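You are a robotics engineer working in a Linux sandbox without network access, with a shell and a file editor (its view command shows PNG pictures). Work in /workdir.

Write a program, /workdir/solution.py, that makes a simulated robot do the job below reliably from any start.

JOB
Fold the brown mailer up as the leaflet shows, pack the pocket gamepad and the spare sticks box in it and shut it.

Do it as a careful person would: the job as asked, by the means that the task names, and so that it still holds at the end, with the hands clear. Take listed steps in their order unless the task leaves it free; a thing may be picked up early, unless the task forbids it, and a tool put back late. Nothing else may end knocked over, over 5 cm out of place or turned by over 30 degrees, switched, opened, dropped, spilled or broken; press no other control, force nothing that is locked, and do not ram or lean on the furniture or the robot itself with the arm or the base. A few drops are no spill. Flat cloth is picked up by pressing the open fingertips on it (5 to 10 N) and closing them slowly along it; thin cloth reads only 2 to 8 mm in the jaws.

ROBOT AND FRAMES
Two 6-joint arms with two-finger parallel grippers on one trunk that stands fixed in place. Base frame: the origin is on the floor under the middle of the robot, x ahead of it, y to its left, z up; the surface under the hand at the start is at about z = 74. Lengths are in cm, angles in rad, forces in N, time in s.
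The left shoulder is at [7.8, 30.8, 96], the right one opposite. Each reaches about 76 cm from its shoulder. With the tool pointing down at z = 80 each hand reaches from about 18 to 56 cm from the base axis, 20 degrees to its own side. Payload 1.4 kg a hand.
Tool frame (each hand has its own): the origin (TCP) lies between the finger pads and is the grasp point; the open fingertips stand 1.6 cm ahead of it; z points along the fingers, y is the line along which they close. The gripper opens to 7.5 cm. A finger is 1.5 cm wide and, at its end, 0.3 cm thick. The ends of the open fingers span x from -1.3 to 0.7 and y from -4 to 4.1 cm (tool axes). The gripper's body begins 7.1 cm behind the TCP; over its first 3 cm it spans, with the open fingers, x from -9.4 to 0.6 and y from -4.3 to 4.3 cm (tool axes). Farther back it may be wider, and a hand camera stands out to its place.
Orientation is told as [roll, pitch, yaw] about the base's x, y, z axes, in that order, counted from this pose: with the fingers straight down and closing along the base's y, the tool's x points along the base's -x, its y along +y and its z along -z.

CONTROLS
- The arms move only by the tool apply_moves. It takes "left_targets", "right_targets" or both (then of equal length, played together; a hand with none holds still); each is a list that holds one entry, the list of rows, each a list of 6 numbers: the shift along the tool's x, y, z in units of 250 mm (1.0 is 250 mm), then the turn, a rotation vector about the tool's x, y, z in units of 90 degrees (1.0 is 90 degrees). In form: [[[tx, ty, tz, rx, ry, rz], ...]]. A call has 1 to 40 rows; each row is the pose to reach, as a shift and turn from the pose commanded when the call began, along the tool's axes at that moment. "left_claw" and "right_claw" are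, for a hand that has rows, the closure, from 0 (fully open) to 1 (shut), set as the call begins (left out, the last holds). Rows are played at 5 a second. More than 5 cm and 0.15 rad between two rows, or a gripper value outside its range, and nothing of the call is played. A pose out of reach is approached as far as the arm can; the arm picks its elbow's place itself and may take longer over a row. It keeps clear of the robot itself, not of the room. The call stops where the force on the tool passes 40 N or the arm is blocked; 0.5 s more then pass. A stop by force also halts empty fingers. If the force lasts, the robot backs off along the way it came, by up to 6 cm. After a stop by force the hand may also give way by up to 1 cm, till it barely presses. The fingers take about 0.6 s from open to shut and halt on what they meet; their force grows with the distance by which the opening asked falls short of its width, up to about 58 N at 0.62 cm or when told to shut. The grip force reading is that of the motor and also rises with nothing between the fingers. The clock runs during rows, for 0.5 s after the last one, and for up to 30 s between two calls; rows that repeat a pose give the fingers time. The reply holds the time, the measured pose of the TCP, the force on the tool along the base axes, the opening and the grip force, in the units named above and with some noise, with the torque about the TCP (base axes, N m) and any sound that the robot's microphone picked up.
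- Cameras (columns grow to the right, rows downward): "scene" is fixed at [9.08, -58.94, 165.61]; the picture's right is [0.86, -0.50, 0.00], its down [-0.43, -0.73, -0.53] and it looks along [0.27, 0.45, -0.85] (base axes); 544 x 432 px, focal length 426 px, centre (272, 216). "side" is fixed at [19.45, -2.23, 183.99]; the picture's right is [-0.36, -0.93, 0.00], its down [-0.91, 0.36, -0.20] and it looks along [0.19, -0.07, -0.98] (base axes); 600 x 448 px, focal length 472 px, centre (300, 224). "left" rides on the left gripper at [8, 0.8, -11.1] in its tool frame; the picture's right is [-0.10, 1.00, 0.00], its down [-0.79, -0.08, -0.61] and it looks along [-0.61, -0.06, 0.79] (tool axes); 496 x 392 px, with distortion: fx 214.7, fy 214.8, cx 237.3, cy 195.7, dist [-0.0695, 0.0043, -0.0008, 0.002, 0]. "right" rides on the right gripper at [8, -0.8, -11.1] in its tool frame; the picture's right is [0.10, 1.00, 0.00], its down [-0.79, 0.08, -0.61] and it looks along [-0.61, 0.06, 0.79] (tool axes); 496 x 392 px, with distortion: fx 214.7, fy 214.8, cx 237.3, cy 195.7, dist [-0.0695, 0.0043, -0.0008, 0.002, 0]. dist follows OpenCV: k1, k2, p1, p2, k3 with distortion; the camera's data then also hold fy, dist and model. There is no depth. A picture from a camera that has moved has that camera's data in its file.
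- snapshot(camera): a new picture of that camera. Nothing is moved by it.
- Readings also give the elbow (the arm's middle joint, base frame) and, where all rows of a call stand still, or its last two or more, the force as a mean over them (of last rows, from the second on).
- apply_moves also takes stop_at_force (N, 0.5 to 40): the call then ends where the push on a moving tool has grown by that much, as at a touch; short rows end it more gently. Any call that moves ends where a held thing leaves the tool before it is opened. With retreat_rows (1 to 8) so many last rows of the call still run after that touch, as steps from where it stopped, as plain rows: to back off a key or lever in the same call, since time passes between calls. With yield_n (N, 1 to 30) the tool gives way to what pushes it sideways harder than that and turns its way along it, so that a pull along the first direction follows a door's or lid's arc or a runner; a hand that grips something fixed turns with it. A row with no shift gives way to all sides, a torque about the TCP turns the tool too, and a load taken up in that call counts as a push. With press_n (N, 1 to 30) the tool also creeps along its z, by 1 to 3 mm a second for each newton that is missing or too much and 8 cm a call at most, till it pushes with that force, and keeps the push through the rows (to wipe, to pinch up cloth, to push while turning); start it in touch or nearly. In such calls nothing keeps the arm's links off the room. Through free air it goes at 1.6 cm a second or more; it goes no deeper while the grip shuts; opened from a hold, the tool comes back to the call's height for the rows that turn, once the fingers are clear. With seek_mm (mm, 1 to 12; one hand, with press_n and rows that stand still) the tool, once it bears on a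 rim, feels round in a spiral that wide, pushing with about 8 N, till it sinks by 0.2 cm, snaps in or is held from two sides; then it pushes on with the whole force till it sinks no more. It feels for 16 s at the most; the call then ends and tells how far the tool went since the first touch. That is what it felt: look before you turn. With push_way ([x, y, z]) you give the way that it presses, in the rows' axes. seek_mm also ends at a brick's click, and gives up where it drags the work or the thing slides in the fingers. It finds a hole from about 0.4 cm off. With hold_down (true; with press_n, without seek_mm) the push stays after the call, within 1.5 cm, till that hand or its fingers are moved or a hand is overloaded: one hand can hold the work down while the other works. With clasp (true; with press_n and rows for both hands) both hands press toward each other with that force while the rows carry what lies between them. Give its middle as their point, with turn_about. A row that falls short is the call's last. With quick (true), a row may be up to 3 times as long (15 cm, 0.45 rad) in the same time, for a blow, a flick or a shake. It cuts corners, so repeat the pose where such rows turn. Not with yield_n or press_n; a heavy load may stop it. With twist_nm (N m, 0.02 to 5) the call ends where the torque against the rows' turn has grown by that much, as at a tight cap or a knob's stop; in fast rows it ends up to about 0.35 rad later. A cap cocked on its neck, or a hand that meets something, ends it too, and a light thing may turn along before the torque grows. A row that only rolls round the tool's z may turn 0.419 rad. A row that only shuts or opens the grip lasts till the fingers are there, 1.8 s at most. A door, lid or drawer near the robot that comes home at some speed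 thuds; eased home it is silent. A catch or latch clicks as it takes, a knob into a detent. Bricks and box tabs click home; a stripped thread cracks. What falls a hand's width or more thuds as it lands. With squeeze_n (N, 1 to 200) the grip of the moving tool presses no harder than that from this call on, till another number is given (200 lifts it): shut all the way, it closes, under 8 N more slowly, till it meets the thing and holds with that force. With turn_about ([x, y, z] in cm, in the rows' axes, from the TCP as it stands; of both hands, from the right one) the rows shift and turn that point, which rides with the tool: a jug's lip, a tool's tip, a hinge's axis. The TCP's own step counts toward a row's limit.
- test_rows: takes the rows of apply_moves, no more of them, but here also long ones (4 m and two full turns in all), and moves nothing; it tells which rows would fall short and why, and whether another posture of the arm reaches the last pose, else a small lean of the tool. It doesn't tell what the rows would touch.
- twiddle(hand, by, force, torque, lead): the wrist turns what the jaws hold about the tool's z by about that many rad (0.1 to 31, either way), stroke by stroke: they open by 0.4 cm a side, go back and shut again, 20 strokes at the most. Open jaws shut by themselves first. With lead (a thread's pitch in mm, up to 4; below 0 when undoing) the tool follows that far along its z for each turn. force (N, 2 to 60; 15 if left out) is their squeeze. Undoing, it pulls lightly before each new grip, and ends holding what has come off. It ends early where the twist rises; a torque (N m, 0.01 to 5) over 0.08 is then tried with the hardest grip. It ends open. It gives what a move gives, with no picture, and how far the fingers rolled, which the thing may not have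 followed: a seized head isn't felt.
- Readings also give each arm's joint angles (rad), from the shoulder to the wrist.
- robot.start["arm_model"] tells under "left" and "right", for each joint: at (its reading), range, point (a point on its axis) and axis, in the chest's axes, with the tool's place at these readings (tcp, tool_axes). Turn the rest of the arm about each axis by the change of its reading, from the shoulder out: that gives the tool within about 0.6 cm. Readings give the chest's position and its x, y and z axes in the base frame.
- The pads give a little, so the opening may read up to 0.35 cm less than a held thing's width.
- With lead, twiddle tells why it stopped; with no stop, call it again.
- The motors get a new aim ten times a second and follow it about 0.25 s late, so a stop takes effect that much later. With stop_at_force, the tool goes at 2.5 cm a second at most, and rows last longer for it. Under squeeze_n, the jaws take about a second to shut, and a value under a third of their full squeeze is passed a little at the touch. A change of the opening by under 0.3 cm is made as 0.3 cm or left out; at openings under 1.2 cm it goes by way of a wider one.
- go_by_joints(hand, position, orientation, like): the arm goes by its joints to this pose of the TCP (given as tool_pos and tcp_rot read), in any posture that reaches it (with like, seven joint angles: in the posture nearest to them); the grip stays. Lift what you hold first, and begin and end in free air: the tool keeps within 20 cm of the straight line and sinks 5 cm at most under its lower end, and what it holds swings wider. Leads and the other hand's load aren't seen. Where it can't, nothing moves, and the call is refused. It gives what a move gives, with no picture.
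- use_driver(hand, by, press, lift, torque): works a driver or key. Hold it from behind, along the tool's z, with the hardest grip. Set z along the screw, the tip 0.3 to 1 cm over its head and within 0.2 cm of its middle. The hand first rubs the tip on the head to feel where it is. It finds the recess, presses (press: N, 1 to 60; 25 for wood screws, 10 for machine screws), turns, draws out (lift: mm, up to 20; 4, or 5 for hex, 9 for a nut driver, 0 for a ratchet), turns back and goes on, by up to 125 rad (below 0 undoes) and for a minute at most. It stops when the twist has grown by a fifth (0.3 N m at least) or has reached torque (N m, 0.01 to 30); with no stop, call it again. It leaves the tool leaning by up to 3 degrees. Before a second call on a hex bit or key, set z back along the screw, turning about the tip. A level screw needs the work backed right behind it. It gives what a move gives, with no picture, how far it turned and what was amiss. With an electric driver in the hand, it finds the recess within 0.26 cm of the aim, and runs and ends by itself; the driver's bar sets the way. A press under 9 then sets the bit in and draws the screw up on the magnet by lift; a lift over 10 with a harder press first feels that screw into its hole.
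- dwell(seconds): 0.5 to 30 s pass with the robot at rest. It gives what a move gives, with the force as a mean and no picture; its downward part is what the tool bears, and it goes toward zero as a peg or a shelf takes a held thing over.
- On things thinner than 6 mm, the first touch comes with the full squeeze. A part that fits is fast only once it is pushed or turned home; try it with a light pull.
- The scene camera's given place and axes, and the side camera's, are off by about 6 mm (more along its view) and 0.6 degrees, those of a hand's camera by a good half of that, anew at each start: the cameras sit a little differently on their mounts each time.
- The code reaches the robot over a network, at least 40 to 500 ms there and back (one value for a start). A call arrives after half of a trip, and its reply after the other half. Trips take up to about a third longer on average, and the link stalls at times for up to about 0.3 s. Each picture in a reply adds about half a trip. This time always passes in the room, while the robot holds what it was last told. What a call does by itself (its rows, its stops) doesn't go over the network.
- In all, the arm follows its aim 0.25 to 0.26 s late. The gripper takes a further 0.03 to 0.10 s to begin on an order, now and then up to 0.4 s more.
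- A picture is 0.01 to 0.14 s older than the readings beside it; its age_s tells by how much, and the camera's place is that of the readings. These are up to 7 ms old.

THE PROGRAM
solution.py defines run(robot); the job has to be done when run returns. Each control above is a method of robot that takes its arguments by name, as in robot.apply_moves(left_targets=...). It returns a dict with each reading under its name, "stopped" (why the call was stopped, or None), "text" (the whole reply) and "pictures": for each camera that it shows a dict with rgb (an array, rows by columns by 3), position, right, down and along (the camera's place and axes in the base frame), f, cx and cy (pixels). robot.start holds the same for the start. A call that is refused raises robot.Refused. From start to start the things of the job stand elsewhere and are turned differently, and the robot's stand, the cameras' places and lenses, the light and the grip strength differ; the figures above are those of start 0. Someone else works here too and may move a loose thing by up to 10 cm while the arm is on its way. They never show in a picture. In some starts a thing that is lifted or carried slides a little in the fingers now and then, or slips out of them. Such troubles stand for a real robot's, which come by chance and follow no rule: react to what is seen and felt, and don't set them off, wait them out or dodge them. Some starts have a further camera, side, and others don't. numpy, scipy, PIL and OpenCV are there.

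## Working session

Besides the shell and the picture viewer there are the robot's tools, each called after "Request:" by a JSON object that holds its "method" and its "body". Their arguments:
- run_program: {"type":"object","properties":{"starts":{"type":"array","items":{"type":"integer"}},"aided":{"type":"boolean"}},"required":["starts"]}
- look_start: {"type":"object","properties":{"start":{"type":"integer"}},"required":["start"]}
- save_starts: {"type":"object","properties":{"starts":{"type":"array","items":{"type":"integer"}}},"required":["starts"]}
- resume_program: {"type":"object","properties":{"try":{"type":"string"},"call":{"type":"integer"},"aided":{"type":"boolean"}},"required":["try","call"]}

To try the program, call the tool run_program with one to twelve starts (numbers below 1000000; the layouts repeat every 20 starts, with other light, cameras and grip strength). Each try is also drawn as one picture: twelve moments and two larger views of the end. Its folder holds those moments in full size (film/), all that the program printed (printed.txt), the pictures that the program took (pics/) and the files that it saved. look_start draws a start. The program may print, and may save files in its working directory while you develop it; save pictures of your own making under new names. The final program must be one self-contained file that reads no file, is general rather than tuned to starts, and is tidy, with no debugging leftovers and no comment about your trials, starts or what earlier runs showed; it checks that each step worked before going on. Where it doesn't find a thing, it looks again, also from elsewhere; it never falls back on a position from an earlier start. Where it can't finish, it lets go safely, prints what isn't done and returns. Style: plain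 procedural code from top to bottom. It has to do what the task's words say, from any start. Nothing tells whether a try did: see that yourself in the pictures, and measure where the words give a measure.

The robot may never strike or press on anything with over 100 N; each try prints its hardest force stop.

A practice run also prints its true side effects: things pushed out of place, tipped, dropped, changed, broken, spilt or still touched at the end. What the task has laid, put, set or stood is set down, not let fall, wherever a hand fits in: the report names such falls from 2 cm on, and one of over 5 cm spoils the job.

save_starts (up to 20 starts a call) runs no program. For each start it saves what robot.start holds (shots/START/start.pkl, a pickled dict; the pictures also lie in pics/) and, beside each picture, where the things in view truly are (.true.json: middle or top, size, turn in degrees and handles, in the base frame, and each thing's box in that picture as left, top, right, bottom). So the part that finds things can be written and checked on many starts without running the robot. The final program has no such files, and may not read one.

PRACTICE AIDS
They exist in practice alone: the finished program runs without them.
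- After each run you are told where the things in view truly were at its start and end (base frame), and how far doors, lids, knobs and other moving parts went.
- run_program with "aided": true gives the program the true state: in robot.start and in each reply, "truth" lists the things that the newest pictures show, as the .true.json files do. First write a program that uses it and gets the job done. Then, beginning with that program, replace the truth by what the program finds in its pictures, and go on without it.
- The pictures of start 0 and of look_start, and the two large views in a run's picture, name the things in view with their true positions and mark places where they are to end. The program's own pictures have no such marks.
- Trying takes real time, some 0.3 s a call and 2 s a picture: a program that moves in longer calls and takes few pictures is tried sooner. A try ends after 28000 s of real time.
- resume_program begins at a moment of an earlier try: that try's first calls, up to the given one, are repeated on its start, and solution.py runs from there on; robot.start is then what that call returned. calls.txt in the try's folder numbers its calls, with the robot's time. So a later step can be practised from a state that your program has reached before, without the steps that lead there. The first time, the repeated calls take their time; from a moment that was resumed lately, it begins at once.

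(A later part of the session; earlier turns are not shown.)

```bash
cd /workdir && cat plan.py geo.py mont.py st.py; cat src/fit0.py src/e4.py; ls start0/pics shots/12 shots/12/pics
```

```text
import pickle, numpy as np, cv2, itertools
import lib0 as L, geo
from lib0 import *
np.set_printoptions(precision=1,suppress=True,linewidth=200)
class R: start=pickle.load(open('/workdir/shots/12/start.pkl','rb'))
begin(R); S['box']=np.array([35.,0,0])
for h in HANDS: S['errors'][h]=S['errors'][h]*0
_pp={}
def panel_pts(n,d=0.35):
    if n not in _pp:
        o=np.array(PANELS[n][3],np.float32); lo,hi=o.min(0),o.max(0)
        g=np.array([(x,y) for x in np.linspace(lo[0],hi[0],int((hi[0]-lo[0])/d)+2) for y in np.linspace(lo[1],hi[1],int((hi[1]-lo[1])/d)+2)])
        g=g[[cv2.pointPolygonTest(o,(float(x),float(y)),True)>-0.02 for x,y in g]]
        _pp[n]=np.c_[g,np.full(len(g),0.15)]
    return _pp[n]
def card(angles):
    F=frames(angles); B=flat_pose(*S['box']); P=[];N=[]
    for n in PANELS:
        p=carry(B@F[n],panel_pts(n)); P.append(p); N+=[n]*len(p)
    return np.vstack(P),np.array(N)
def arm(h,w,op=0.0,cmd=False):
    q,m=ik(h,tool(w))
    if cmd:
        T,p,a=fk(h,q); q=q+np.cross(a,carry(T,TIP+[0,w[10],0])-p)@w[6:9]/100/STIFFNESS
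    lim=S['arm'][h]['range']; margin=np.degrees(np.minimum(q-lim[:,0],lim[:,1]-q)); 
    return q,m,margin,geo.cloud(h,q,op)
def gaps(h,w,angles=None,op=0.0,other=None,skip=2.0,C=None):
    q,m,margin,A=arm(h,w,op)
    out={'reach':(-m if m>0.1 else margin.min()/5,'J%d'%margin.argmin())}
    out['trunk']=geo.trunk_gap(A)
    T=tool(w); depth=1.6-carry(inv(T),A[0])[:,2]
    far=depth>skip
    k=np.argmin(np.where(depth>4,A[0][:,2],99)); out['table']=(A[0][k,2]-74.3,A[1][k])
    if angles is not None or C is not None:
        C=card(angles) if C is None else C
        d,a,b=geo.arm_gap((A[0][far],A[1][far]),C); out['card']=(d-0.15,a+'/'+b)
    if other is not None:
        d,a,b=geo.arm_gap(A,other); out['arms']=(d-1,a+'/'+b)
    return out,A,q
def show(out): return ' '.join('%s %.1f %s'%(k,v[0],v[1]) for k,v in out.items() if v[0]<3)
def report(ws,angles=None,ops={},tag='',skip=2.0):
    C=card(angles) if angles is not None else None; A=None; txt=[]
    for h,w in ws.items():
        o,A,q=gaps(h,w,None,ops.get(h,0),A,skip,C); txt.append(h[0]+': '+show(o))
    print(tag,' | '.join(txt))
def draw(ws,angles,ops={},views=((-90,0),(0,0),(-90,89),(-135,30)),sc=9,centre=None):
    P=[card(angles)[0]]; names=card(angles)[1]; ids=np.array([list(PANELS).index(n) for n in names])
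    col=[np.c_[60+ids*37%60,130+ids*53%70,190+ids*29%50]]
    for h,w in ws.items():
        A=arm(h,w,ops.get(h,0))[3]; P.append(A[0]); k=np.array([sum(map(ord,n))*31%70 for n in A[1]])
        col.append(np.c_[k+(170 if h=='left' else 40),k+70,k+(40 if h=='left' else 170)])
    P=np.vstack(P)-(np.r_[S['box'][:2],84] if centre is None else centre); col=np.vstack(col); ims=[]
    for az,el in views:
        a,e=np.radians([az,el]); r=np.array([np.cos(a),np.sin(a),0]); f=np.array([-np.sin(a)*np.cos(e),np.cos(a)*np.cos(e),-np.sin(e)]); u=np.cross(r,f)
        im=np.full((340,460,3),255,np.uint8)
        for i in np.argsort(-P@f): cv2.circle(im,(int(230+sc*P[i]@r),int(200-sc*P[i]@u)),2,tuple(int(c) for c in col[i]),-1)
        ims.append(im)
    return np.hstack(ims)
def save(ims): cv2.imwrite('/workdir/t/a.png',np.vstack(ims))

def worst(cases,skip=2.0,cardw=0.0):
    """cases: list of (box, {hand: waypoint fn}, angles, ops) -> least clearance and its name"""
    best=(9,'')
    for ws,C,ops in cases:
        A={}
        for h,w in ws.items():
            o,cl,q=gaps(h,w,None,ops.get(h,0),None,skip,C)
            q,m,mg,A[h]=arm(h,w,ops.get(h,0),True)
            o['cmdtrunk']=geo.trunk_gap(A[h]); o['cmdreach']=(mg.min()/5,'J%d'%mg.argmin())
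            for k,v in o.items():
                d=v[0]+(cardw if k=='card' else -1.0 if 'trunk' in k else 0)
                if d<best[0]: best=(d,h[0]+' '+k+' '+str(v[1]))
        if len(A)==2:
            d,a,b=geo.arm_gap(A['left'],A['right'])
            if d-1<best[0]: best=(d-1,'arms '+a+'/'+b)
    return best
def search(make,x0,steps,iters=4,**kw):
    x=np.array(x0,float); f=worst(make(x),**kw); steps=np.array(steps,float)
    for it in range(iters):
        imp=True
        while imp:
            imp=False
            for i in range(len(x)):
                if steps[i]==0: continue
                for sg in (1,-1):
                    y=x.copy(); y[i]+=sg*steps[i]; g=worst(make(y),**kw)
                    if g[0]>f[0]+0.03: x,f,imp=y,g,True; break
        steps/=2
    return x,f
import numpy as np
from scipy.spatial import ConvexHull, cKDTree
import lib0 as L
from lib0 import pose,carry,inv,fk,S,rot
def surf(V,d=0.5):
    V=np.array(V,float); out=[]
    for t in ConvexHull(V).simplices:
        a,b,c=V[t]; n=int(max(np.linalg.norm(a-b),np.linalg.norm(a-c),np.linalg.norm(b-c))/d)+1
        i,j=np.meshgrid(np.arange(n+1),np.arange(n+1)); k=i+j<=n
        out.append(a+np.outer(i[k]/n,b-a)+np.outer(j[k]/n,c-a))
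    P=np.vstack(out); _,u=np.unique(np.round(P/(d*0.8)).astype(int),axis=0,return_index=True)
    return np.vstack([P[u],V])
def box(x,y,z): return [(a,b,c) for a in x for b in y for c in z]
def cyl(ax,c,r,lo,hi):
    t=np.arange(12)*np.pi/6; o=[]
    for e in (lo,hi):
        P=np.zeros((12,3)); P[:,(ax+1)%3]=r*np.cos(t); P[:,(ax+2)%3]=r*np.sin(t); P[:,ax]=e; o.append(P+c)
    return np.vstack(o)
FING=[[(.55,0,1.6),(-.5,0,1.6),(.55,.2,1.6),(-.5,.2,1.6),(.6,0,-1),(.6,.7,-1),(-2.5,0,-1),(-2.5,.3,-1)],
      [(.6,0,-1),(.6,.7,-1),(-2.5,0,-1),(-2.5,.3,-1),(.6,0,-5.2),(.6,2.5,-5.2),(-5.6,0,-5.2),(-5.6,2.2,-5.2)],
      box((-9,.6),(0,2.5),(-5.2,-6.3))]
BODY={'plate':box((-8.6,-.3),(-4.2,4.2),(-6.8,-8.8)),'motor':cyl(2,(-4.4,0,0),2.9,-8.8,-19.3),
      'stick':box((-2,8.5),(-.5,.5),(-11.8,-12.8))}
def camera(h): return carry(pose((8.9,.8*L.SIDE[h],-12.2),rot('y',-37.6)),box((-1.25,1.25),(-1.25,1.25),(-1.25,1.25)))
L5={'j6':cyl(0,(0,0,-7.4),3,3.5,8.6),'j5':cyl(1,(0,0,0),3.1,-3.6,3.6),'neck':box((-1,4.5),(-3,3),(0,-4.5))}
FORE={'fore':box((0,22),(-3.2,3.2),(-2.3,2.3))}
_c={}
def pieces(h,q,opening=0.0,T=None):
    N,p,a=fk(h,q)
    G=np.eye(4) if T is None else T@inv(N)
    out={}
    for k,V in enumerate(FING):
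        for s in (1,-1): out['f%d%+d'%(k,s)]=(N@pose((0,s*opening/2,0),np.diag([1,s,1])),V)
    for k,V in BODY.items(): out[k]=(N,V)
    out['cam'+h[0]]=(N,camera(h))
    x=a[4]*L.SIDE[h]; y=a[3]; F=pose(p[3],np.c_[x,y,np.cross(x,y)])
    for k,V in L5.items(): out[k]=(F,V)
    x=p[2]-p[3]; x/=np.linalg.norm(x); x=L.expm(a[3]*0.2)@x
    out['fore']=(pose(p[3],np.c_[x,y,np.cross(x,y)]),FORE['fore'])
    return {k:(G@F,V) for k,(F,V) in out.items()}
def cloud(h,q,opening=0.0,T=None):
    P=[];N=[]
    for k,(F,V) in pieces(h,q,opening,T).items():
        if k not in _c: _c[k]=surf(V,0.3 if k[:2]=='f0' else 0.6)
        P.append(carry(F,_c[k])); N+=[k]*len(_c[k])
    return np.vstack(P),np.array(N)
def arm_gap(A,B):
    d,i=cKDTree(B[0]).query(A[0],distance_upper_bound=8); k=np.argmin(d)
    return (d[k],A[1][k],B[1][i[k]]) if np.isfinite(d[k]) else (8,'','')
TR=[15.5,78.5,85.3]
def trunk_gap(A,TR=TR):
    P=A[0]; d=np.hypot(np.maximum(P[:,0]-TR[0],0),np.maximum(np.maximum(TR[1]-P[:,2],P[:,2]-TR[2]),0)); k=np.argmin(d)
    return d[k],A[1][k]
import sys,pickle,glob,cv2,numpy as np
def load(run):
    run=str(run).split('_'); d=glob.glob(f'/workdir/runs/{int(run[0]):03d}_*'+('start'+run[1] if len(run)>1 else ''))[0]
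    return [pickle.load(open(f,'rb')) for f in sorted(glob.glob(d+'/**/snap*.pkl',recursive=True))]
def mont(ims,cols,out='/workdir/t/a.png',size=None):
    if size is None: size=(ims[0].shape[1],ims[0].shape[0])
    ims=[cv2.resize(i,size,interpolation=cv2.INTER_CUBIC if size[0]>i.shape[1] else cv2.INTER_AREA) for i in ims]
    while len(ims)%cols: ims.append(np.zeros_like(ims[0]))
    cv2.imwrite(out,np.vstack([np.hstack(ims[i:i+cols]) for i in range(0,len(ims),cols)]))
if __name__=='__main__':
    L=load(sys.argv[1]); cols=int(sys.argv[2]); sc=float(sys.argv[3])
    idx=range(len(L)) if len(sys.argv)<5 else eval('np.r_['+sys.argv[4]+']')
    ims=[]
    for i in idx:
        im=L[i]['pic']['rgb'][:,:,::-1].copy()
        im=(255*(im/255.)**0.8).astype(np.uint8)
        im=cv2.resize(im,(int(496*sc),int(392*sc)),interpolation=cv2.INTER_CUBIC if sc>=1 else cv2.INTER_AREA)
        cv2.putText(im,f"{i} {L[i]['cam'][0]} {L[i]['tag']}",(4,16),0,0.5,(0,255,255),1)
        ims.append(im)
    mont(ims,cols)
import sys,glob,pickle,zlib,base64
run=sys.argv[1].split('_')
d=glob.glob(f'/workdir/runs/{int(run[0]):03d}_*'+('start'+run[1] if len(run)>1 else ''))[0]
b=open(d+f'/state_{sys.argv[2]}.pkl','rb').read()
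s=pickle.loads(b); print(d,'call',s['_n'],'t',s['_t'])
open('/workdir/src/saved.py','w').write('\n\nSAVED = "%s"\n'%base64.b64encode(zlib.compress(b)).decode())


def sample(img, uv):
    uv = uv.astype(np.float32) - np.float32(0.5)
    return cv2.remap(img, uv[..., 0], uv[..., 1], cv2.INTER_LINEAR, borderMode=cv2.BORDER_REPLICATE)


def flat_fit(pic, CB, reaches=(25, 18, 12, 8, 5, 3, 2, 2)):
    im = cv2.GaussianBlur(pic["rgb"].astype(np.float32), (0, 0), 0.7)
    red = im[..., 0]
    warm = np.clip((np.log((red + 8) / (im[..., 2] + 8)) - 0.15) / 0.25, 0, 1) * np.clip((red - 45) / 30, 0, 1)
    blue = np.clip((np.log((im[..., 2] + 8) / (red + 8)) - 0.1) / 0.2, 0, 1)
    H, W = red.shape
    P = np.c_[EDGES[:, 1:3], np.full(len(EDGES), CARD)]
    N = np.c_[EDGES[:, 3:5], np.zeros(len(EDGES))]
    Tg = np.cross(N, [0, 0, 1])
    for reach in reaches:
        Q = carry(CB, P)
        uv = project(pic, Q)
        t = project(pic, carry(CB, P + 0.1 * Tg)) - uv
        n = np.c_[t[:, 1], -t[:, 0]] / (np.linalg.norm(t, axis=1)[:, None] + 1e-9)
        n *= np.sign(np.sum(n * (project(pic, carry(CB, P + 0.1 * N)) - uv), 1))[:, None]
        d = np.arange(-reach - 4, reach + 4.01, 0.5)
        line = uv[:, None] + d[None, :, None] * n[:, None]
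        r, w, b = sample(red, line), sample(warm, line), sample(blue, line)
        g = (r[:, 7:-9] - r[:, 9:-7]) / (r[:, 4:-12] + 20) * w[:, 3:-13]
        if reach > 4:
            g = g * np.maximum(b[:, 16:], b[:, 12:-4])
        d = d[8:-8]
        k = np.argmax(g * np.exp(-0.5 * (d / reach) ** 2), 1)
        i = np.arange(len(k))
        k1 = np.clip(k, 1, len(d) - 2)
        den = g[i, k1 - 1] - 2 * g[i, k1] + g[i, k1 + 1]
        off = d[k1] + 0.25 * np.clip((g[i, k1 - 1] - g[i, k1 + 1]) / np.minimum(den, -1e-6), -2, 2)
        ok = (g[i, k] > 0.06) & (uv[:, 0] > 3) & (uv[:, 0] < W - 3) & (uv[:, 1] > 3) & (uv[:, 1] < H - 3) & (Q[:, 2] > 3)
        J = np.stack([np.sum((project(pic, Q + 1e-3 * dq) - uv) * n, 1) / 1e-3 for dq in
                      [np.eye(3)[j] for j in range(3)] + [np.cross(np.eye(3)[j], Q) for j in range(3)]], 1)
        x = np.zeros(6)
        for _ in range(6):
            e = off - J @ x
            wt = ok / (1 + (e / max(0.5, reach / 4)) ** 2)
            A = J.T @ (wt[:, None] * J) + np.diag([1, 1, 1, 100, 100, 100]) * reach ** 2 / 4
            x = np.linalg.solve(A, J.T @ (wt * off))
        CB = pose(x[:3], expm(x[3:])) @ CB
    e = off - J @ x
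    return CB, ok & (np.abs(e) < 1), e, uv


def run(robot):
    begin(robot)
    b = truth_of(robot.start)[0]
    box = np.array([b[0], b[1], b[3]])
    B = flat_pose(*box)
    views = {h: [] for h in HANDS}
    for h in HANDS:
        jump(h, tool((25, 40 * SIDE[h], 92)))
    for h in HANDS:
        s = SIDE[h]
        for p, yaw, pitch, roll in [((2, 6, 12), 0, 0, 0), ((0, 6, 8), -80, -25, 0), ((3, 12, 7), -30, 15, -25), ((-3, 0, 8), -50, 5, 25), ((10, 3, 7), -20, -30, -20), ((-4, 12, 6), 20, 0, -30)]:
            T = B @ tool((p[0], p[1] * s, p[2]), yaw * s, pitch, roll * s)
            jump(h, T)
            send({h: [S["told"][h]]}, {})
            pic = snap(h, "cal")["pictures"][h]
            seen, ok, e, _ = flat_fit(pic, inv(cam_pose(pic)) @ B, (35, 30, 25, 18, 12, 8, 5, 3, 2, 2, 2))
            views[h].append(dict(q=joints(h), lean=leaning(h), pic=pic, seen=seen, lag=joints(h) - S["told"][h]))
            print(ok.sum(), np.degrees(views[h][-1]["lag"]))
        jump(h, tool((28, 25 * s, 88)))
    print(calibrate(views, box))
    print(S["errors"], S["box"], S["mount"])
    mark("cal")
    B = S["box"]
    # tracking test and touch heights
    for h in HANDS:
        s = SIDE[h]
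        move({h: [B @ tool((0, 5 * s, 5))]}, {h: 1})
        tell("free")
        for p in [(2, 5, 5), (2, 7, 5), (2, 7, 3), (0, 7, 3), (0, 6.5, 3), (0, 6.5, 1.5)]:
            move({h: [B @ tool((p[0], p[1] * s, p[2]))]})
            print(p, off_goal(h), np.degrees(joints(h) - S["aim"][h]))
        for z in (0.9, 0.6, 0.3, 0, -0.3, -0.8, -1.5):
            move({h: [B @ tool((0, 6.5 * s, z))]}, rest=1)
            print(z, carry(inv(B) @ where(h), TIP), S["reply"][h + "_contact_force"])
        snap(h, "touch")
        move({h: [B @ tool((0, 6.5 * s, 3)), B @ tool((0, 20 * s, 10))]})
    mark("touched")
shots/12:
pics
start.pkl

shots/12/pics:
000_left.json
000_left.png
000_left.true.json
000_right.json
000_right.png
000_right.true.json
000_scene.json
000_scene.png
000_scene.true.json
000_side.json
000_side.png
000_side.true.json

start0/pics:
000_left.json
000_left.png
000_right.json
000_right.png
000_scene.json
000_scene.png
000_side.json
000_side.png
```

```bash
cd /workdir && ls src runs | tr '\n' ' '; echo; for r in runs/01[4-9]_* runs/02[0-3]_*; do echo "== $r"; head -c 1500 $r/printed.txt | cut -c1-170 | head -12; done | head -130
```

```text
runs: 002_start0 003_start0 004_start12 004_start14 005_start12 006_start12 007_start12 008_start12 009_start12 010_start12 011_start12 012_start12 013_start12 014_start12 015_start12 016_start12 017_start12 018_start12 019_start12 020_start12 021_start12 022_start12 023_start12 024_start12 025_start12 026_start12 027_start12 028_start12  src: arm.py base.py calib.py cam.py dbg.py e2.py e3.py e4.py e5.py e6.py e7.py e8.py fit0.py job.py model.py saved.py 
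== runs/014_start12
down t=49 [32.8 -0.5 74.2  3.   0. ]  | l off[-0.18  0.11  0.  ] F[0. 1. 2.] r off[-0.1  -0.16  1.38] F[-1. -3. 10.]
push [ 8.14 14.87  0.06] t=53 [32.8 -0.5 74.2  2.   0. ]  | l off[-0.22  1.46 -0.09] F[-3.  5.  3.] r off[-0.1  -0.16  1.38] F[-3. -3. 11.]
arc [ 8.16 14.65  1.63] t=55 [32.8 -0.5 74.2  2.   0. ] backL=17 | l off[-0.21  1.76 -0.47] F[ 2.  3. -1.] r off[-0.12 -0.12  1.38] F[-1. -4. 11.]
fold 90 [8.22 9.99 4.01] t=57 [32.8 -0.5 74.2  2.   0. ] backL=3 | l off[-0.08  0.14 -0.14] F[ 6. -2. -2.] r off[-0.12 -0.12  1.38] F[-1. -3. 12.]
back [ 7.86 15.96  1.25] t=60 [32.8 -0.5 74.2  2.   0. ] backL=3 | l off[-0.44  0.07 -0.25] F[ 4. -2. -1.] r off[-0.13 -0.1   1.39] F[-2. -3. 11.]
fold 90 [8.12 9.92 4.03] t=62 [32.8 -0.5 74.2  2.   0. ] backL=3 | l off[-0.18  0.06 -0.12] F[ 4. -1. -0.] r off[-0.11 -0.09  1.39] F[-2. -2. 10.]
back [ 7.99 16.01  1.24] t=66 [32.8 -0.5 74.2  2.   0. ] backL=3 | l off[-0.32  0.13 -0.25] F[ 2. -2. -1.] r off[-0.13 -0.05  1.4 ] F[-2. -3. 11.]
fold 90 [8.13 9.91 4.03] t=68 [32.8 -0.5 74.2  3.   0. ] backL=3 | l off[-0.17  0.05 -0.12] F[ 2. -1. -1.] r off[-0.13 -0.05  1.4 ] F[-2. -3. 10.]
held t=77 [32.8 -0.5 74.2  2.   0. ] backL=3 | l off[-0.21  0.06 -0.08] F[ 3. -1. -2.] r off[-0.13 -0.05  1.4 ] F[-2. -3. 11.]
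back [ 8.02 15.85  1.42] t=80 [32.8 -0.5 74.2  2.   0. ] backL=3 | l off[-0.28 -0.03 -0.07] F[ 5. -1. -2.] r off[-0.15 -0.01  1.41] F[-2. -3. 11.]
fold 120 [8.22 7.88 3.73] t=83 [32.8 -0.4 74.2  3.   0. ] backL=3 | l off[-0.08  0.07 -
== runs/015_start12
down t=49 [32.8 -0.5 74.2  3.   0. ]  | l off[-0.15  0.01 -0.01] F[1. 0. 2.] r off[-0.07 -0.11  1.37] F[-1. -3. 10.]
push [ 7.99 14.87  0.05] t=53 [32.8 -0.5 74.2  3.   0. ]  | l off[-0.38  1.66 -0.1 ] F[-4.  5.  3.] r off[-0.03 -0.18  1.37] F[-3. -3. 11.]
arc [ 8.07 13.28  3.87] t=55 [32.8 -0.5 74.2  3.   0. ] backL=46 | l off[-0.3   1.72 -0.02] F[1. 2. 1.] r off[-0.05 -0.15  1.38] F[-1. -3. 11.]
arc [8.55 9.4  5.25] t=57 [32.8 -0.5 74.2  3.   0. ] backL=19 | l off[ 0.24  0.24 -0.02] F[-3.  2.  1.] r off[-0.05 -0.15  1.38] F[-1. -2. 12.]
== runs/016_start12
down t=49 [32.8 -0.5 74.2  3.   0. ]  | l off[-0.13  0.1  -0.01] F[0. 1. 2.] r off[-0.08 -0.14  1.38] F[-1. -3. 10.]
push [ 8.12 14.82  0.1 ] t=53 [32.8 -0.5 74.2  2.   0. ]  | l off[-0.24  1.61 -0.05] F[-3.  5.  3.] r off[-0.08 -0.14  1.38] F[-4. -3. 11.]
arc [ 8.15 13.82  3.14] t=55 [32.8 -0.5 74.2  2.   0. ] backL=36 | l off[-0.26  2.63 -0.18] F[-0.  5.  2.] r off[-0.1  -0.11  1.39] F[-2. -4. 11.]
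free t=58 [32.8 -0.5 74.2  2.   0. ] backL=12 | l off[ 0.04  0.41 -0.14] F[ 1. -1.  2.] r off[-0.1  -0.11  1.39] F[-1. -2. 12.]
== runs/017_start12
down t=49 [32.8 -0.5 74.2  3.   0. ]  | l off[-0.13  0.1  -0.01] F[0. 1. 2.] r off[-0.08 -0.14  1.38] F[-1. -3. 10.]
push [ 8.12 14.83  0.1 ] t=53 [32.8 -0.5 74.2  3.   0. ]  | l off[-0.24  1.62 -0.05] F[-2.  5.  4.] r off[-0.08 -0.14  1.38] F[-4. -4. 11.]
arc [ 8.06 13.34  3.81] t=55 [32.8 -0.5 74.2  3.   0. ] backL=45 | l off[-0.31  1.65 -0.02] F[1. 2. 1.] r off[-0.1  -0.11  1.39] F[-1. -4. 11.]
free t=58 [32.8 -0.5 74.2  3.   0. ] backL=18 | l off[-0.22 -0.05 -0.19] F[ 1. -1.  2.] r off[-0.1  -0.11  1.39] F[-1. -3. 12.]
fold 90 [ 8.16 10.48  3.71] t=61 [32.8 -0.5 74.2  3.   0. ] backL=80 | l off[-0.16  0.62 -0.44] F[-2.  2.  0.] r off[-0.1  -0.11  1.39] F[-2. -2. 11.]
back [ 8.01 15.59  3.6 ] t=63 [32.8 -0.5 74.2  3.   0. ] backL=39 | l off[-0.3   0.15 -0.28] F[ 3. -0. -1.] r off[-0.11 -0.09  1.39] F[-2. -2. 10.]
fold 90 [ 8.09 10.55  3.44] t=66 [32.8 -0.5 74.2  3.   0. ] backL=78 | l off[-0.24  0.69 -0.71] F[-4.  2.  0.] r off[-0.11 -0.09  1.39] F[-2. -2. 11.]
back [ 8.04 15.56  3.7 ] t=68 [32.8 -0.5 74.2  3.   0. ] backL=41 | l off[-0.27  0.12 -0.18] F[ 5. -1. -2.] r off[-0.11 -0.09  1.39] F[-2. -3. 10.]
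fold 90 [ 8.08 10.32  3.51] t=71 [32.8 -0.5 74.2  2.   0. ] backL=82 | l off[-0.24  0.46 -0.64] F[-3.  1. -1.] r off[-0.01 -0.09  1.44] F[-1. -3. 10.]
held t=80 [32.8 -0.5 74.2  2.   0. ] backL=83 | l off[-0.17  0.44 -0.6 ] F[-2.  1.  0.] r off[-0.01 -0.09  1.44] F[-2. -4. 10.]
back [ 8.12 15.33  3.66] t=82 [32.8 -0.5 74.2  2.   0. ] backL=48 | l off[-0.17 -0.11 -0.22] F
== runs/018_start12
move cut short: right hand out of reach, approached as far as the arm can: row 18 (row 18: the arm would meet the robot's body; short by 0.4 cm and 0.017 rad)
down t=48 (32.8,-0.5,3.0,0.0)  | l(12.1,11.6,0.7) off(0.0,0.0,0.0) F(-1,1,1) r(-2.4,-0.3,0.3) off(0.0,0.0,0.0) F(-1,-3,15)
move cut short: right hand out of reach, approached as far as the arm can: row 1 (row 1: the arm would meet the robot's body; short by 3.4 cm and 0.105 rad)
push t=50 (32.8,-0.5,3.0,0.0)  | l(12.0,11.7,0.1) off(0.0,0.0,0.0) F(-2,1,4) r(-2.4,-0.2,0.3) off(0.0,0.0,0.0) F(-1,-3,14)
move cut short: right hand out of reach, approached as far as the arm can: row 1 (row 1: the arm would meet the robot's body; short by 3.2 cm and 0.087 rad)
arc 24 t=52 (32.8,-0.5,3.0,0.0)  | l(11.9,11.5,0.2) off(0.0,0.0,0.0) F(6,-1,1) r(-2.4,-0.2,0.3) off(0.0,0.0,0.0) F(-1,-2,15)
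free t=55 (32.8,-0.5,3.0,0.0)  | l(2.0,18.7,10.0) off(-1.0,-0.4,0.0) F(5,-2,1) r(-2.4,-0.2,0.3) off(-0.0,0.0,0.0) F(-0,-5,15)
MARK a call 10 t 56.3
== runs/019_start12
down t=49 (32.8,-0.5,3.0,0.0)  | l(12.4,11.6,1.0) off(-0.2,0.0,-0.0) F(-0,1,1) r(1.4,-1.9,0.1) off(-0.6,-0.5,-0.4) F(1,0,24)
push t=52 (32.8,-0.5,3.0,0.0)  | l(11.5,11.5,0.1) off(-0.3,0.5,-0.1) F(6,1,4) r(1.9,-1.7,0.4) off(-0.1,-0.3,-0.1) F(-4,0,19)
arc 24 t=55 (32.7,-0.6,3.0,0.0)  | l(6.8,12.3,1.0) off(-4.5,1.1,-1.6) F(2,-1,0) r(1.8,-1.8,0.4) off(-0.2,-0.3,-0.1) F(-2,-0,19)
free t=58 (32.7,-0.6,3.0,0.0)  | l(3.0,19.0,10.0) off(0.0,-0.0,-0.0) F(0,1,-1) r(1.8,-1.8,0.4) off(-0.2,-0.3,-0.1) F(-2,-0,18)
MARK a call 10 t 59.9
== runs/020_start12
down t=50 (32.8,-0.5,3.0,0.0)  | l(12.4,11.6,1.0) off(-0.2,0.0,-0.0) F(-0,1,1) r(1.7,-1.8,0.3) off(-0.3,-0.3,-0.2) F(-0,-1,23)
near t=52 (32.8,-0.5,3.0,0.0)  | l(12.2,11.0,0.2) off(0.4,0.0,0.0) F(5,-2,-1) r(1.7,-1.8,0.3) off(-0.3,-0.4,-0.2) F(1,-0,22)
push t=53 (32.8,-0.5,3.0,0.0)  | l(12.0,11.0,0.1) off(0.2,-0.0,-0.1) F(5,1,3) r(1.7,-1.8,0.3) off(-0.3,-0.4,-0.2) F(-0,1,23)
arc 2 t=55 (32.8,-0.5,3.0,0.0)  | l(11.9,11.0,0.1) off(0.2,0.0,-0.3) F(8,-1,-2) r(1.7,-1.8,0.3) off(-0.3,-0.4,-0.2) F(0,-0,23)
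arc 4 t=56 (32.8,-0.5,3.0,0.0)  | l(11.9,11.0,0.1) off(0.2,0.0,-0.5) F(4,1,-2) r(1.7,-1.8,0.3) off(-0.3,-0.4,-0.2) F(-1,-0,24)
arc 8 t=57 (32.8,-0.5,3.0,0.0) back=1 | l(11.9,11.0,0.2) off(0.2,0.0,-0.8) F(6,-0,-3) r(1.7,-1.8,0.3) off(-0.3,-0.4,-0.2) F(-0,-0,23)
arc 16 t=58 (32.8,-0.5,3.0,0.0) backL=1 | l(8.8,11.8,0.8) off(-2.7,0.7,-1.1) F(4,-2,-3) r(1.7,-1.8,0.3) off(-0.3,-0.4,-0.2) F(0,0,22)
near t=62 (32.8,-0.5,3.0,0.0) backL=1 | l(12.1,11.3,0.2) off(0.3,0.3,0.0) F(6,-2,-1) r(1.7,-1.8,0.3) off(-0.3,-0.4,-0.2) F(-0,-0,23)
push t=63 (32.7,-0.5,3.0,0.0)  | l(11.8,11.2,0.1) off(0.0,0.2,-0.1) F(3,2,3) r(1.7,-1.8,0.3) off(-0.3,-0.4,-0.2) F(-0,-1,24)
arc 2 t=65 (32.7,-0.5,3.0,0.0)  | l(11.9,11.1,0.1) off(0.1,0.2,-0.3) F(10,-3,0) r(1.7,-1.8,0.4) off(-0.3,-0.3,-0.1) F(-1,-1,23)
arc 4 t=66 (32.7,-0.5,3.0,0.0)  | l(11.8,11.2,0.1) off(0.1,0.2,-0.5) F(3,1,-0) r(1.7,-1.8,0.4) off(-0.3,-0.3,-0.1) F(-1,-0,23)
arc 8 t=67 (32.7,-0.5,3.0,0.0)  | l(10.2,11.3,0.6) off(-1.5,0.2,-0.4) F(5,-2,0) r(1.7,-1
== runs/021_start12
down t=49 (32.8,-0.5,3.0,0.0)  | l(17.3,14.9,0.9) off(-0.3,0.1,-0.1) F(-1,1,1) r(-0.3,-3.2,0.4) off(-0.3,-0.2,-0.1) F(-0,-1,23)
push t=51 (32.9,-0.6,2.0,0.0)  | l(17.5,13.9,0.2) off(-0.1,-0.4,0.0) F(-1,5,-0)
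arc 5 t=52 (32.9,-0.6,2.0,0.0)  | l(17.5,14.0,0.2) off(-0.1,-0.3,-0.4) F(0,4,-3)
arc 10 t=53 (32.9,-0.6,2.0,0.0) wingL=6 | l(17.6,14.0,0.8) off(-0.0,-0.2,-0.3) F(1,3,-2)
arc 50 t=56 (32.9,-0.6,2.0,0.0)  | l(18.0,11.3,4.2) off(0.4,-1.1,-0.1) F(-3,2,-0)
free t=57 (32.9,-0.6,2.0,0.0)  | l(17.5,15.8,3.6) off(-0.1,0.3,-0.4) F(8,-2,-1)
push t=60 (32.9,-0.6,2.0,0.0)  | l(17.4,14.0,0.1) off(-0.3,1.4,-0.0) F(-5,5,0)
arc 5 t=61 (32.9,-0.6,2.0,0.0) wingL=1 | l(17.4,14.0,0.2) off(-0.3,1.4,-0.5) F(1,2,-2)
arc 10 t=62 (32.9,-0.6,2.0,0.0) wingL=4 | l(17.4,14.0,0.4) off(-0.3,1.5,-0.7) F(0,3,-2)
arc 50 t=65 (32.9,-0.6,2.0,0.0)  | l(17.6,11.1,3.8) off(0.0,0.5,-0.5) F(-4,2,-1)
free t=66 (32.9,-0.6,2.0,0.0)  | l(17.4,15.7,3.7) off(-0.2,0.2,-0.3) F(8,-3,-0)
== runs/022_start12
mat wing -0.0 lid -0.0 back 0.0 (17.05,14.25,-0.01) off (-0.27,0.03,-0.01) (-1,1,8) yaw 3 lag (0.2,2.5,1.3,-1.3,0.5,0.4)
push wing 0.9 lid -0.0 back 0.0 (16.74,14.12,0.13) off (-0.34,0.00,0.13) (-6,7,-0) yaw 2 lag (1.9,-0.4,-1.6,-2.9,-3.9,1.5)
arc 3 wing 3.5 lid -0.0 back 0.0 (16.75,14.22,0.34) off (-0.32,0.02,0.05) (-6,6,-1) yaw 2 lag (1.1,-1.0,-1.2,-2.1,-3.2,0.9)
arc 6 wing 5.6 lid -0.0 back 0.0 (16.78,14.10,0.56) off (-0.29,-0.08,-0.01) (-5,4,-1) yaw 2 lag (1.0,-1.3,-0.9,-2.2,-2.8,0.8)
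arc 9 wing 5.9 lid -0.0 back 0.0 (16.83,14.08,0.64) off (-0.24,-0.07,-0.21) (1,4,-1) yaw 2 lag (1.0,-1.4,-1.0,-1.6,-2.7,0.9)
arc 12 wing 6.0 lid -0.0 back 0.0 (16.78,14.09,0.63) off (-0.29,-0.00,-0.50) (-0,3,-2) yaw 2 lag (1.0,-1.6,-1.3,-1.2,-2.5,1.0)
arc 16 wing 7.9 lid -0.0 back 0.1 (16.86,14.05,0.89) off (-0.22,0.06,-0.61) (-2,3,-3) yaw 2 lag (1.2,-1.6,-1.5,-0.7,-2.3,1.3)
arc 20 wing 9.2 lid -0.0 back 1.3 (16.86,14.05,1.24) off (-0.21,0.17,-0.61) (-0,4,-3) yaw 2 lag (1.4,-1.4,-1.8,-0.4,-2.4,1.3)
arc 30 wing -0.0 lid 0.3 back 0.0 (16.83,12.11,2.47) off (-0.19,-1.37,-0.24) (0,0,-1) yaw 2 lag (0.3,-1.4,-0.8,-0.3,-0.9,1.0)
free wing -0.0 lid 0.2 back 0.0 (16.86,15.65,3.56) off (-0.21,0.24,-0.44) (6,-2,-2) yaw 2 lag (-0.0,-0.9,-0.4,1.2,0.7,-0.3)
mat wing -0.0 lid 0.2 back 0.0 (16.96,14.60,0.09) off (-0.12,0.10,0.09) (-0,0,7) yaw 2 lag (-0.2,2.7,1.3,-0.7,1.2,-0.6)
push wing 0.0 lid -0.0 back 0.0 (16.93,12.66,0.55) off (-0.09,-1.45,0.55) (1,0,-3) yaw 2 lag (0.9,-0.5,-0.7,-1.8,-2.1,1.0)
== runs/023_start12
over out(11.84,11.61,0.99) in(4.37,11.55,1.43) t=48 (32.8,-0.5,3.0,0.0)  | l(4.4,11.6,1.4) off(-0.2,-0.1,0.1) F(0,1,2) w7.49 g0
down out(11.72,11.57,-0.10) in(4.31,11.55,0.28) t=51 (32.8,-0.5,3.0,0.0)  | l(4.3,11.5,0.3) off(-0.3,-0.1,-0.0) F(-4,-2,28) w7.42 g0
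squeeze out(11.68,11.62,-0.09) in(4.72,11.60,0.18) t=53 (32.8,-0.5,2.0,0.0)  | l(4.6,11.6,0.2) off(0.1,0.0,-0.1) F(0,-0,22) w6.96 g6
roll 2 out(11.64,11.51,0.09) in(4.68,11.50,0.25) t=54 (32.8,-0.5,2.0,0.0) back=1 backL=1 | l(4.7,11.5,0.2) off(0.1,-0.1,-0.1) F(4,-2,23) w6.96 g6
roll 0 out(11.66,11.57,0.25) in(4.73,11.54,0.22) t=56 (32.8,-0.5,2.0,0.0) back=3 backL=2 | l(4.7,11.5,0.2) off(0.1,-0.1,-0.1) F(4,-2,23) w6.93 g12
roll -3 out(11.52,11.64,0.51) in(4.63,11.61,0.17) t=57 (32.8,-0.5,2.0,0.0) back=5 backL=5 | l(4.6,11.6,0.2) off(0.0,0.0,-0.1) F(4,-3,23) w6.90 g11
roll -8 out(11.50,11.62,1.15) in(4.71,11.58,0.21) t=58 (32.8,-0.5,2.0,0.0) back=10 backL=9 | l(4.6,11.6,0.2) off(0.1,-0.0,-0.1) F(4,-1,25) w6.86 g9
roll -15 out(11.32,11.57,1.93) in(4.71,11.53,0.21) t=58 (32.8,-0.5,2.0,0.0) back=16 backL=14 | l(4.6,11.5,0.2) off(0.1,-0.1,-0.1) F(4,-2,23) w6.83 g7
roll -25 out(10.76,11.56,3.11) in(4.69,11.52,0.28) t=60 (32.8,-0.5,2.0,1.0) back=28 backL=18 | l(4.6,11.5,0.2) off(0.0,-0.1,-0.1) F(4,-2,23) w6.70 g9
roll -35 out(9.99,11.52,4.07) in(4.65,11.46,0.32) t=62 (32.8,-0.5,2.0,1.0) back=39 backL=20 frontL=1 outerL=1 | l(4.5,11.5,0.2) off(-0.1,-0.2,-0.1) F(1,-1,23) w6.53 g7
roll -45 out(9.10,11.70,4.34) in(5.18,11.57,0.23) 
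```

```bash
cd /workdir && ls runs/023_start12 runs/027_start12; tail -32 runs/023_start12/solution.py 2>/dev/null; for r in runs/02[4-7]_*; do echo "== $r"; cut -c1-170 $r/printed.txt | head -7; done; python3 t/lay.py | tail -22
```

```text
runs/023_start12:
calls.txt
film
film.png
pics
printed.txt
snap000.pkl
snap001.pkl
snap002.pkl
solution.py
state_a.pkl

runs/027_start12:
calls.txt
film
film.png
pics
printed.txt
snap000.pkl
snap001.pkl
solution.py
state_two.pkl
def fm(v, n=1):
    return "(" + ",".join("%.*f" % (n, x) for x in v) + ")"


SAVED = "eJzFlns8lNsaxwdDavdRoQvddUGYRp1dU+J5c4lccsnZpY9NE8MoM6MxU677jKLCZMQbpbRVdneSXaE61my2qHaqs2WoLUmJxNio6MJ5zWvq8znR7Z+z/ph31nqe9azf+6zvs9Yrou6la1EULRo3Eqv7sVmhAlw8gSvkhITTfP14fBaNIwwWBDH5fGY4Lh7ty2f58bihAr7QT4Cn4mJ1hScuHsH1J11ScSdKHG6jsgHfiXvgRk4qTmpxOFtdrO4vCA9hDUxRDWDg8btIq5pYZRm+atUqx36iKX6cKAJ8Q7zNJFIURRSpm2vfEBELkpIXRt79azCcMIvVmHwOPiCYGswKECj+qTIFOJvKHjGwOnukcm0NojMu3oaunXUsLeeFDIRezsFWuTJYvJmPbO68Ak+KOPC2WzcEUXgxVLtemF30dmf3fRkoVlEP4QVxh4zqpLZDETeZFDkJI59WmLdC5ljpZstRsqMh07G4VvfCaXaWg/bBJqVjDg0RurnlS0j/gwwsYz/R9GwxxXQJHTMeMLAXY4q3f21H9o1omEfhtLjWcXTsORE2zsQWG1jFMoGOvTRSOJDZUeczuYGsIXWrkrrX2/RTJ5qcokodJtufKTPUxCZqxfqrpPYgw+1HH98Np2AUjwOMovrDkLzLeI8t74N98AlKu29kwErRPU1scJ5UOV+hg8oMCwr9gvT9b+tAjBd1ZbcCZfBsg3Prjoo2UFq+drw+w8z5XnkbuM+omuoQKEMXfBf4Zi1LBPfRk5xr4yXIhBaU5JrKRosSWh6+65OT204V8HjBQ8imOlFJ2aJev+8PU/vlyCSyzk101ws2ej2GWYkSIHfHGtt8qMVKlLEOntgdlnT1y+HGBNrxvgY2DGzWqHQ6xr6QMg/fJUG5EbMe5YwPgunmZRJieVQ6sPklT9DQaXmfHoVMIbHNQYFsBfxs/eHJP2J027BztgzMz/UWLvKshoCsBX3RK3rgTH/ovvnzu2Hb0welc+x7ITcmR9tUiySfPfMrmJcqmScrdTrJpKOlVKlXYXalDzK+VKro32KQrMttMEWt0M2lCqY3LcYUYarsyPii+VIl84rsqNoO1oI5ud5rknm20f+bdvb8bwAd9DtzRl3NrkYJJ9t6Z7R/APdrx4v0HBavbGtDtqOSwn4j7Pm5ndFFW8Xodbb4QEpaMuik1wVtieagk/O8l9QTpCkUL/oU4xFNpqathGd/Qqu7PsUTfddSc52WngyKXWpdjrmm7Sq81O2JiuMcyjoIxq+YjzTKZ3PQgNWdYS41gHE3KWnJaOPS7CXGqRwUfHwpo/5rGReKNVh8Po8fqqB80sd6p5GUd+BvroTtD2hCefqxRf7WNeCv/y6owLYaHnmvgjOmybBuN71hjkxTyjifX3C5TO09m5q146c8ke2BLTOSxmzyKICwy6O9PAwfgWWXunse4yFU97FrbjUWAaO4KukkswxmOS9afP5hHrT+R3tH1pksyF42Nw1FpcHZmQGddTZZ4D/+4mrrjgOQ753jvDDvPtTlpLu/1LkGWFWEQa68BjiFSzIsnldAbqUgPXl2O8pLT15+9I0EenIttkxbvwdujGy+3PS0AuUs5M563vwQXQppv+2pnQFuViWoZ58u9HX8ecirO4WsUsvh87H/CN++260SvPYW17rKSmFqToTkamclSqznG1vp1KJL7BZO5oouoBlotnr3q2HKfLitEK1ZdH8rrK5UCcTf/gpjbxck+Xs2gDDTo9nK4zEEX+twCJhcBCyXs1LZ32UQHJ8wBg/LhxU9EQUo4DBoasyubNsZCyEqYrOefTngK9PnPhYfhDIJ58mFxPsoZRNrvE93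BeLWbgvMWl4GGknhpyjS31D8RvpOnlEtcte0fjDr70Q0ehX3zp380zDlbWVC4vF/o8iftPdvzbyDSl7mPqjcKga9sY2uR965Q+zYfRpREeGIPBGJkzvYfzhUlAfi0xrnzEfUCqgYs/2XBJtfIHCezvWCJxRMy2WySyEmhzej2zU7Z/ZCet8fQX+OqBg21cp4PY4M+9C2cmjozphzsSsbbk7scIxsomBzfw3v07KWg/fdEY0iIl5rsbdMo7V88PBWYwZxBpXyiOgE6dRAHjN4OPEf6nLZUY3yCW/lSFRTFUX58WcItYr2SToWgq6sqa+PrLLADrSc/71jx8/QTeOuPt0ph6aV/RCZegJ1V1MYzaUMzKLdRm/iP1ggEUXXN2SdQGvTNDyiX8qRkXG1T3DYD9gQxfhRXQ6Vjg8KdxaVnrN9JUfclB9MXydkQ2975gg7n3Q4H73esOi2BVbFzzw01yUbLqy/G3r9lRxcnnWV61vvRTE+JQ7Oxkukzc/UDmYt2IcaRmrn6bniyODs/qt6xBvbnIqItfpChUSCtxIfo59B4dORPm6fQ+Fb4hEb789nBn5OqqFHo1uUgAe6NZ06Pcwk8NJJyr95Yvv7p9Y6l1NbNH6Cks2JF1lXwj9L7bfEIz45ODwhV/B5SEvN7n3nblaIVvMMmu9atKApfD+5Jr8RnTbLdxy1ZQaWLCzpMrgvh9156p2q7ecQmg0+ZmvyiEvm+7/mx+TCQRr9dxPZvyBR98eN1N2NKGrC44YuzxZYucPAMYlhKP0SBD4NqXX+dt24cUVwBAv9K9G4BZ3ofv4HLa4RudzYFqN9bjqmp8q4iNfIwcatK9lk7XkoqJMtj1mbAxbXnE4HsFpRdHGxY83zTXCMe0Q49UAjesPp63R2bIEs6ps2xo05X6SQgHQDL+yTX5rJ/xyXmNIrh6gTjI6F9tnvb816eRHOMMWwwXFQ+intI127tHqdmoa5ZTtIP5EH9iUyxaq+AtweW0GOET0u7jRPSPsvxq6FoA=="


def dirs(a):
    return np.cos(np.radians(a)), np.sin(np.radians(a))


def run(robot):
    restore(robot)
    L = ["left"]
    def st(z, roll=3, N=0, w=7.5, step=2.5):
        return spot((4.55, 11.6, z), -90, (roll, 0), (0, 0, -N), step, finger=-w / 2)
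    def say(tag):
        T = inv(flat_pose(*S["box"])) @ where("left"); w = S["reply"]["left_opening"]
        tell(tag + " out" + fm(carry(T, TIP + [0, w / 2, 0]), 2) + " in" + fm(carry(T, TIP - [0, w / 2, 0]), 2), L)
    move({"left": [st(5), st(1.3)]}); snap("left"); say("over")
    move({"left": [st(0.4, step=0.4), st(0.3, 3.5, N=20)]})
    snap("left"); say("down")
    move({"left": [st(0.3, 3.5, 20, w=7.2)]}, {"left": 1}, rest=5, squeeze_n=9)
    say("squeeze")
    w = 7.0
    for a in (2, 0, -3, -8, -15, -25, -35, -45):
        move({"left": [st(0.3, a, 20, w)]})
        say("roll %d" % a)
        if S["reply"]["left_opening"] < 5.5:
            break
    snap("left")
    mark("a")
== runs/024_start12
over out(11.88,11.58,0.84) in(4.40,11.59,1.25) t=48 (32.8,-0.5,3.0,0.0)  | l(4.4,11.6,1.3) off(-0.2,-0.0,-0.0) F(-1,1,2) w7.49 g0
down out(11.65,11.79,-0.02) in(4.25,11.85,0.46) t=51 (32.7,-0.5,3.0,0.0)  | l(4.2,11.9,0.5) off(-0.4,0.2,0.2) F(-4,-2,22) w7.42 g0
 t=51 (32.7,-0.5,3.0,0.0)  | r(0.5,-4.7,0.4) off(-0.3,-0.2,0.0) F(0,-1,27)
one out(8.20,11.85,1.93) in(5.47,11.75,0.46) t=55 (32.7,-0.5,3.0,0.0) backL=1 | l(3.8,11.7,-0.4) off(-0.8,0.1,-0.7) F(-0,-3,16) w3.10 g0
== runs/025_start12
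over out(11.83,11.51,0.98) in(4.34,11.52,0.99) t=48 (32.8,-0.5,3.0,0.0)  | l(4.3,11.5,1.0) off(-0.2,-0.1,-0.0) F(-0,1,2) w7.49 g0
down out(12.11,11.67,0.21) in(4.62,11.70,0.24) t=51 (32.8,-0.5,3.0,0.0)  | l(4.6,11.7,0.2) off(0.1,0.1,-0.1) F(3,-3,23) w7.49 g0
roll 2 out(12.08,11.68,0.02) in(4.60,11.70,0.28) t=52 (32.8,-0.5,3.0,0.0)  | l(4.6,11.7,0.3) off(0.0,0.1,-0.0) F(-6,0,22) w7.49 g0
roll 4 out(12.05,11.75,-0.06) in(4.65,11.78,0.38) t=53 (32.8,-0.5,3.0,0.0)  | l(4.6,11.8,0.4) off(0.1,0.2,0.1) F(-9,1,23) w7.42 g0
squeeze out(12.05,11.71,0.09) in(5.49,11.74,0.32) t=55 (32.8,-0.5,2.0,0.0)  | l(5.3,11.7,0.3) off(0.7,0.2,0.0) F(0,0,19) w6.57 g7
begun out(11.69,11.70,0.67) in(5.50,11.64,0.35) t=57 (32.8,-0.5,2.0,0.0) back=3 backL=2 | l(5.2,11.6,0.3) off(0.6,0.1,0.0) F(4,-2,19) w6.20 g10
one out(8.81,11.79,2.32) in(5.48,11.65,0.48) t=60 (32.8,-0.5,2.0,0.0) back=1 | l(4.1,11.6,-0.3) off(-0.4,-0.0,-0.6) F(1,-2,12) w3.80 g0
== runs/026_start12
over out(11.77,11.33,1.03) in(4.30,10.79,1.03) t=48 (32.8,-0.5,3.0,0.0)  | l(4.3,10.8,1.0) off(-0.2,-0.2,0.0) F(1,0,2) w7.49 g0
down out(11.89,11.73,0.10) in(4.42,11.22,0.16) t=51 (32.8,-0.5,3.0,0.0)  | l(4.4,11.2,0.2) off(-0.1,0.2,-0.1) F(2,-2,21) w7.49 g0
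roll out(11.90,11.77,-0.09) in(4.47,11.26,0.24) t=52 (32.8,-0.5,3.0,0.0)  | l(4.4,11.3,0.2) off(-0.1,0.3,-0.1) F(-7,1,22) w7.46 g0
squeeze out(11.76,11.64,0.09) in(4.95,11.17,0.33) t=54 (32.8,-0.5,2.0,0.0)  | l(4.8,11.2,0.3) off(0.3,0.2,0.0) F(2,-1,17) w6.83 g11
begun out(11.70,11.63,0.49) in(4.92,11.16,0.26) t=56 (32.8,-0.5,2.0,0.0) back=4 backL=1 | l(4.9,11.2,0.3) off(0.4,0.2,-0.0) F(3,-0,20) w6.80 g10
one out(10.46,11.53,3.39) in(5.55,11.10,0.45) t=59 (32.7,-0.5,3.0,0.0) back=6 | l(5.1,11.1,0.2) off(0.6,0.1,-0.1) F(2,-1,13) w5.74 g0
== runs/027_start12
over out(11.93,11.59,0.97) in(4.47,11.04,1.17) t=48 (32.8,-0.5,3.0,0.0)  | l(4.5,11.0,1.2) off(-0.0,0.0,0.1) F(0,0,2) w7.49 g0
down out(11.52,11.52,-0.19) in(4.05,11.00,0.10) t=51 (32.8,-0.5,3.0,0.0)  | l(4.0,11.0,0.1) off(-0.5,-0.0,-0.2) F(3,-1,27) w7.49 g0
squeeze out(11.40,11.44,-0.15) in(4.17,10.92,0.13) t=53 (32.8,-0.5,3.0,0.0)  | l(4.0,10.9,0.1) off(-0.4,-0.1,-0.2) F(2,-1,27) w7.26 g7
seat out(11.58,11.51,-0.07) in(5.83,11.09,0.22) t=56 (32.8,-0.5,3.0,0.0)  | l(5.1,11.0,0.3) off(0.6,0.1,-0.0) F(-2,0,26) w5.78 g8
begun out(11.48,11.46,0.79) in(6.04,11.07,0.21) t=58 (32.8,-0.5,3.0,0.0) back=9 backL=-1 | l(5.2,11.0,0.1) off(0.7,0.0,-0.2) F(4,-0,22) w5.48 g10
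half out(11.13,11.42,1.92) in(5.94,11.03,0.23) t=60 (32.8,-0.5,3.0,0.0) back=21 backL=-2 | l(5.1,11.0,-0.0) off(0.6,-0.0,-0.3) F(4,0,21) w5.48 g10
one out(10.54,11.41,3.15) in(5.89,11.02,0.33) t=62 (32.8,-0.5,3.0,0.0) back=34 backL=-3 | l(5.2,11.0,-0.1) off(0.7,-0.0,-0.4) F(6,-1,19) w5.45 g10
0 [34.0, -6.4] 12.0 pad ([46.7, 14.8], -161.0, array([17., 18.])) sticks ([49.3, -37.7], -107.0, array([  8., -34.]))
1 [38.1, -2.0] -25.0 pad ([49.6, 25.4], -104.0, array([-1., 30.])) sticks ([53.9, -32.0], -121.0, array([ 27., -21.]))
2 [27.3, 9.7] -13.0 pad ([41.6, 34.6], 82.0, array([ 8., 27.])) sticks ([40.7, -21.1], -69.0, array([ 20., -27.]))
3 [32.8, -2.6] -9.0 pad ([52.0, 27.9], 0.0, array([14., 33.])) sticks ([52.6, -31.2], -73.0, array([ 24., -25.]))
4 [36.6, 8.2] -5.0 pad ([54.1, 38.7], 122.0, array([15., 32.])) sticks ([49.7, -18.0], -78.0, array([ 15., -25.]))
5 [34.6, -3.9] 9.0 pad ([52.9, 24.1], 139.0, array([22., 25.])) sticks ([51.3, -30.2], -90.0, array([ 12., -29.]))
6 [35.6, -0.5] -13.0 pad ([49.4, 23.7], -87.0, array([ 8., 27.])) sticks ([54.7, -34.4], -104.0, array([ 26., -29.]))
7 [24.5, 4.5] -7.0 pad ([39.0, 28.8], -94.0, array([11., 26.])) sticks ([42.5, -26.8], -122.0, array([ 22., -29.]))
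8 [30.5, -8.3] 12.0 pad ([45.3, 20.2], 141.0, array([20., 25.])) sticks ([45.1, -37.2], -70.0, array([  8., -31.]))
9 [33.0, -2.5] 23.0 pad ([54.3, 24.2], 72.0, array([30., 16.])) sticks ([53.6, -34.3], -108.0, array([  7., -37.]))
10 [34.0, 16.7] 7.0 pad ([45.3, 39.8], -54.0, array([14., 22.])) sticks ([47.5, -12.3], -97.0, array([ 10., -30.]))
11 [29.2, -4.8] -27.0 pad ([46.8, 22.1], 4.0, array([ 3., 32.])) sticks ([45.8, -38.5], -86.0, array([ 30., -22.]))
12 [32.8, -0.5] 3.0 pad ([43.8, 21.8], -158.0, array([12., 22.])) sticks ([45.4, -32.0], -119.0, array([ 11., -32.]))
13 [40.9, 4.9] -4.0 pad ([54.0, 25.6], 118.0, array([12., 22.])) sticks ([54.8, -21.9], -82.0, array([ 16., -26.]))
14 [32.4, 6.5] -10.0 pad ([48.9, 26.4], -73.0, array([13., 22.])) sticks ([49.4, -21.7], -83.0, array([ 22., -25.]))
15 [28.4, -1.4] 32.0 pad ([43.1, 25.2], -94.0, array([27., 15.])) sticks ([43.7, -27.6], -105.0, array([ -1., -30.]))
16 [42.1, 11.4] -19.0 pad ([57.1, 39.0], -34.0, array([ 5., 31.])) sticks ([58.4, -20.0], -87.0, array([ 26., -24.]))
17 [28.5, 13.4] 1.0 pad ([48.2, 31.8], 142.0, array([20., 18.])) sticks ([47.9, -12.1], -92.0, array([ 19., -26.]))
18 [28.4, 1.3] -35.0 pad ([43.6, 31.4], -162.0, array([-5., 33.])) sticks ([47.0, -27.1], -96.0, array([ 32., -13.]))
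19 [33.3, 7.1] 6.0 pad ([50.5, 32.4], -11.0, array([20., 23.])) sticks ([51.0, -17.7], -86.0, array([ 15., -27.]))
```

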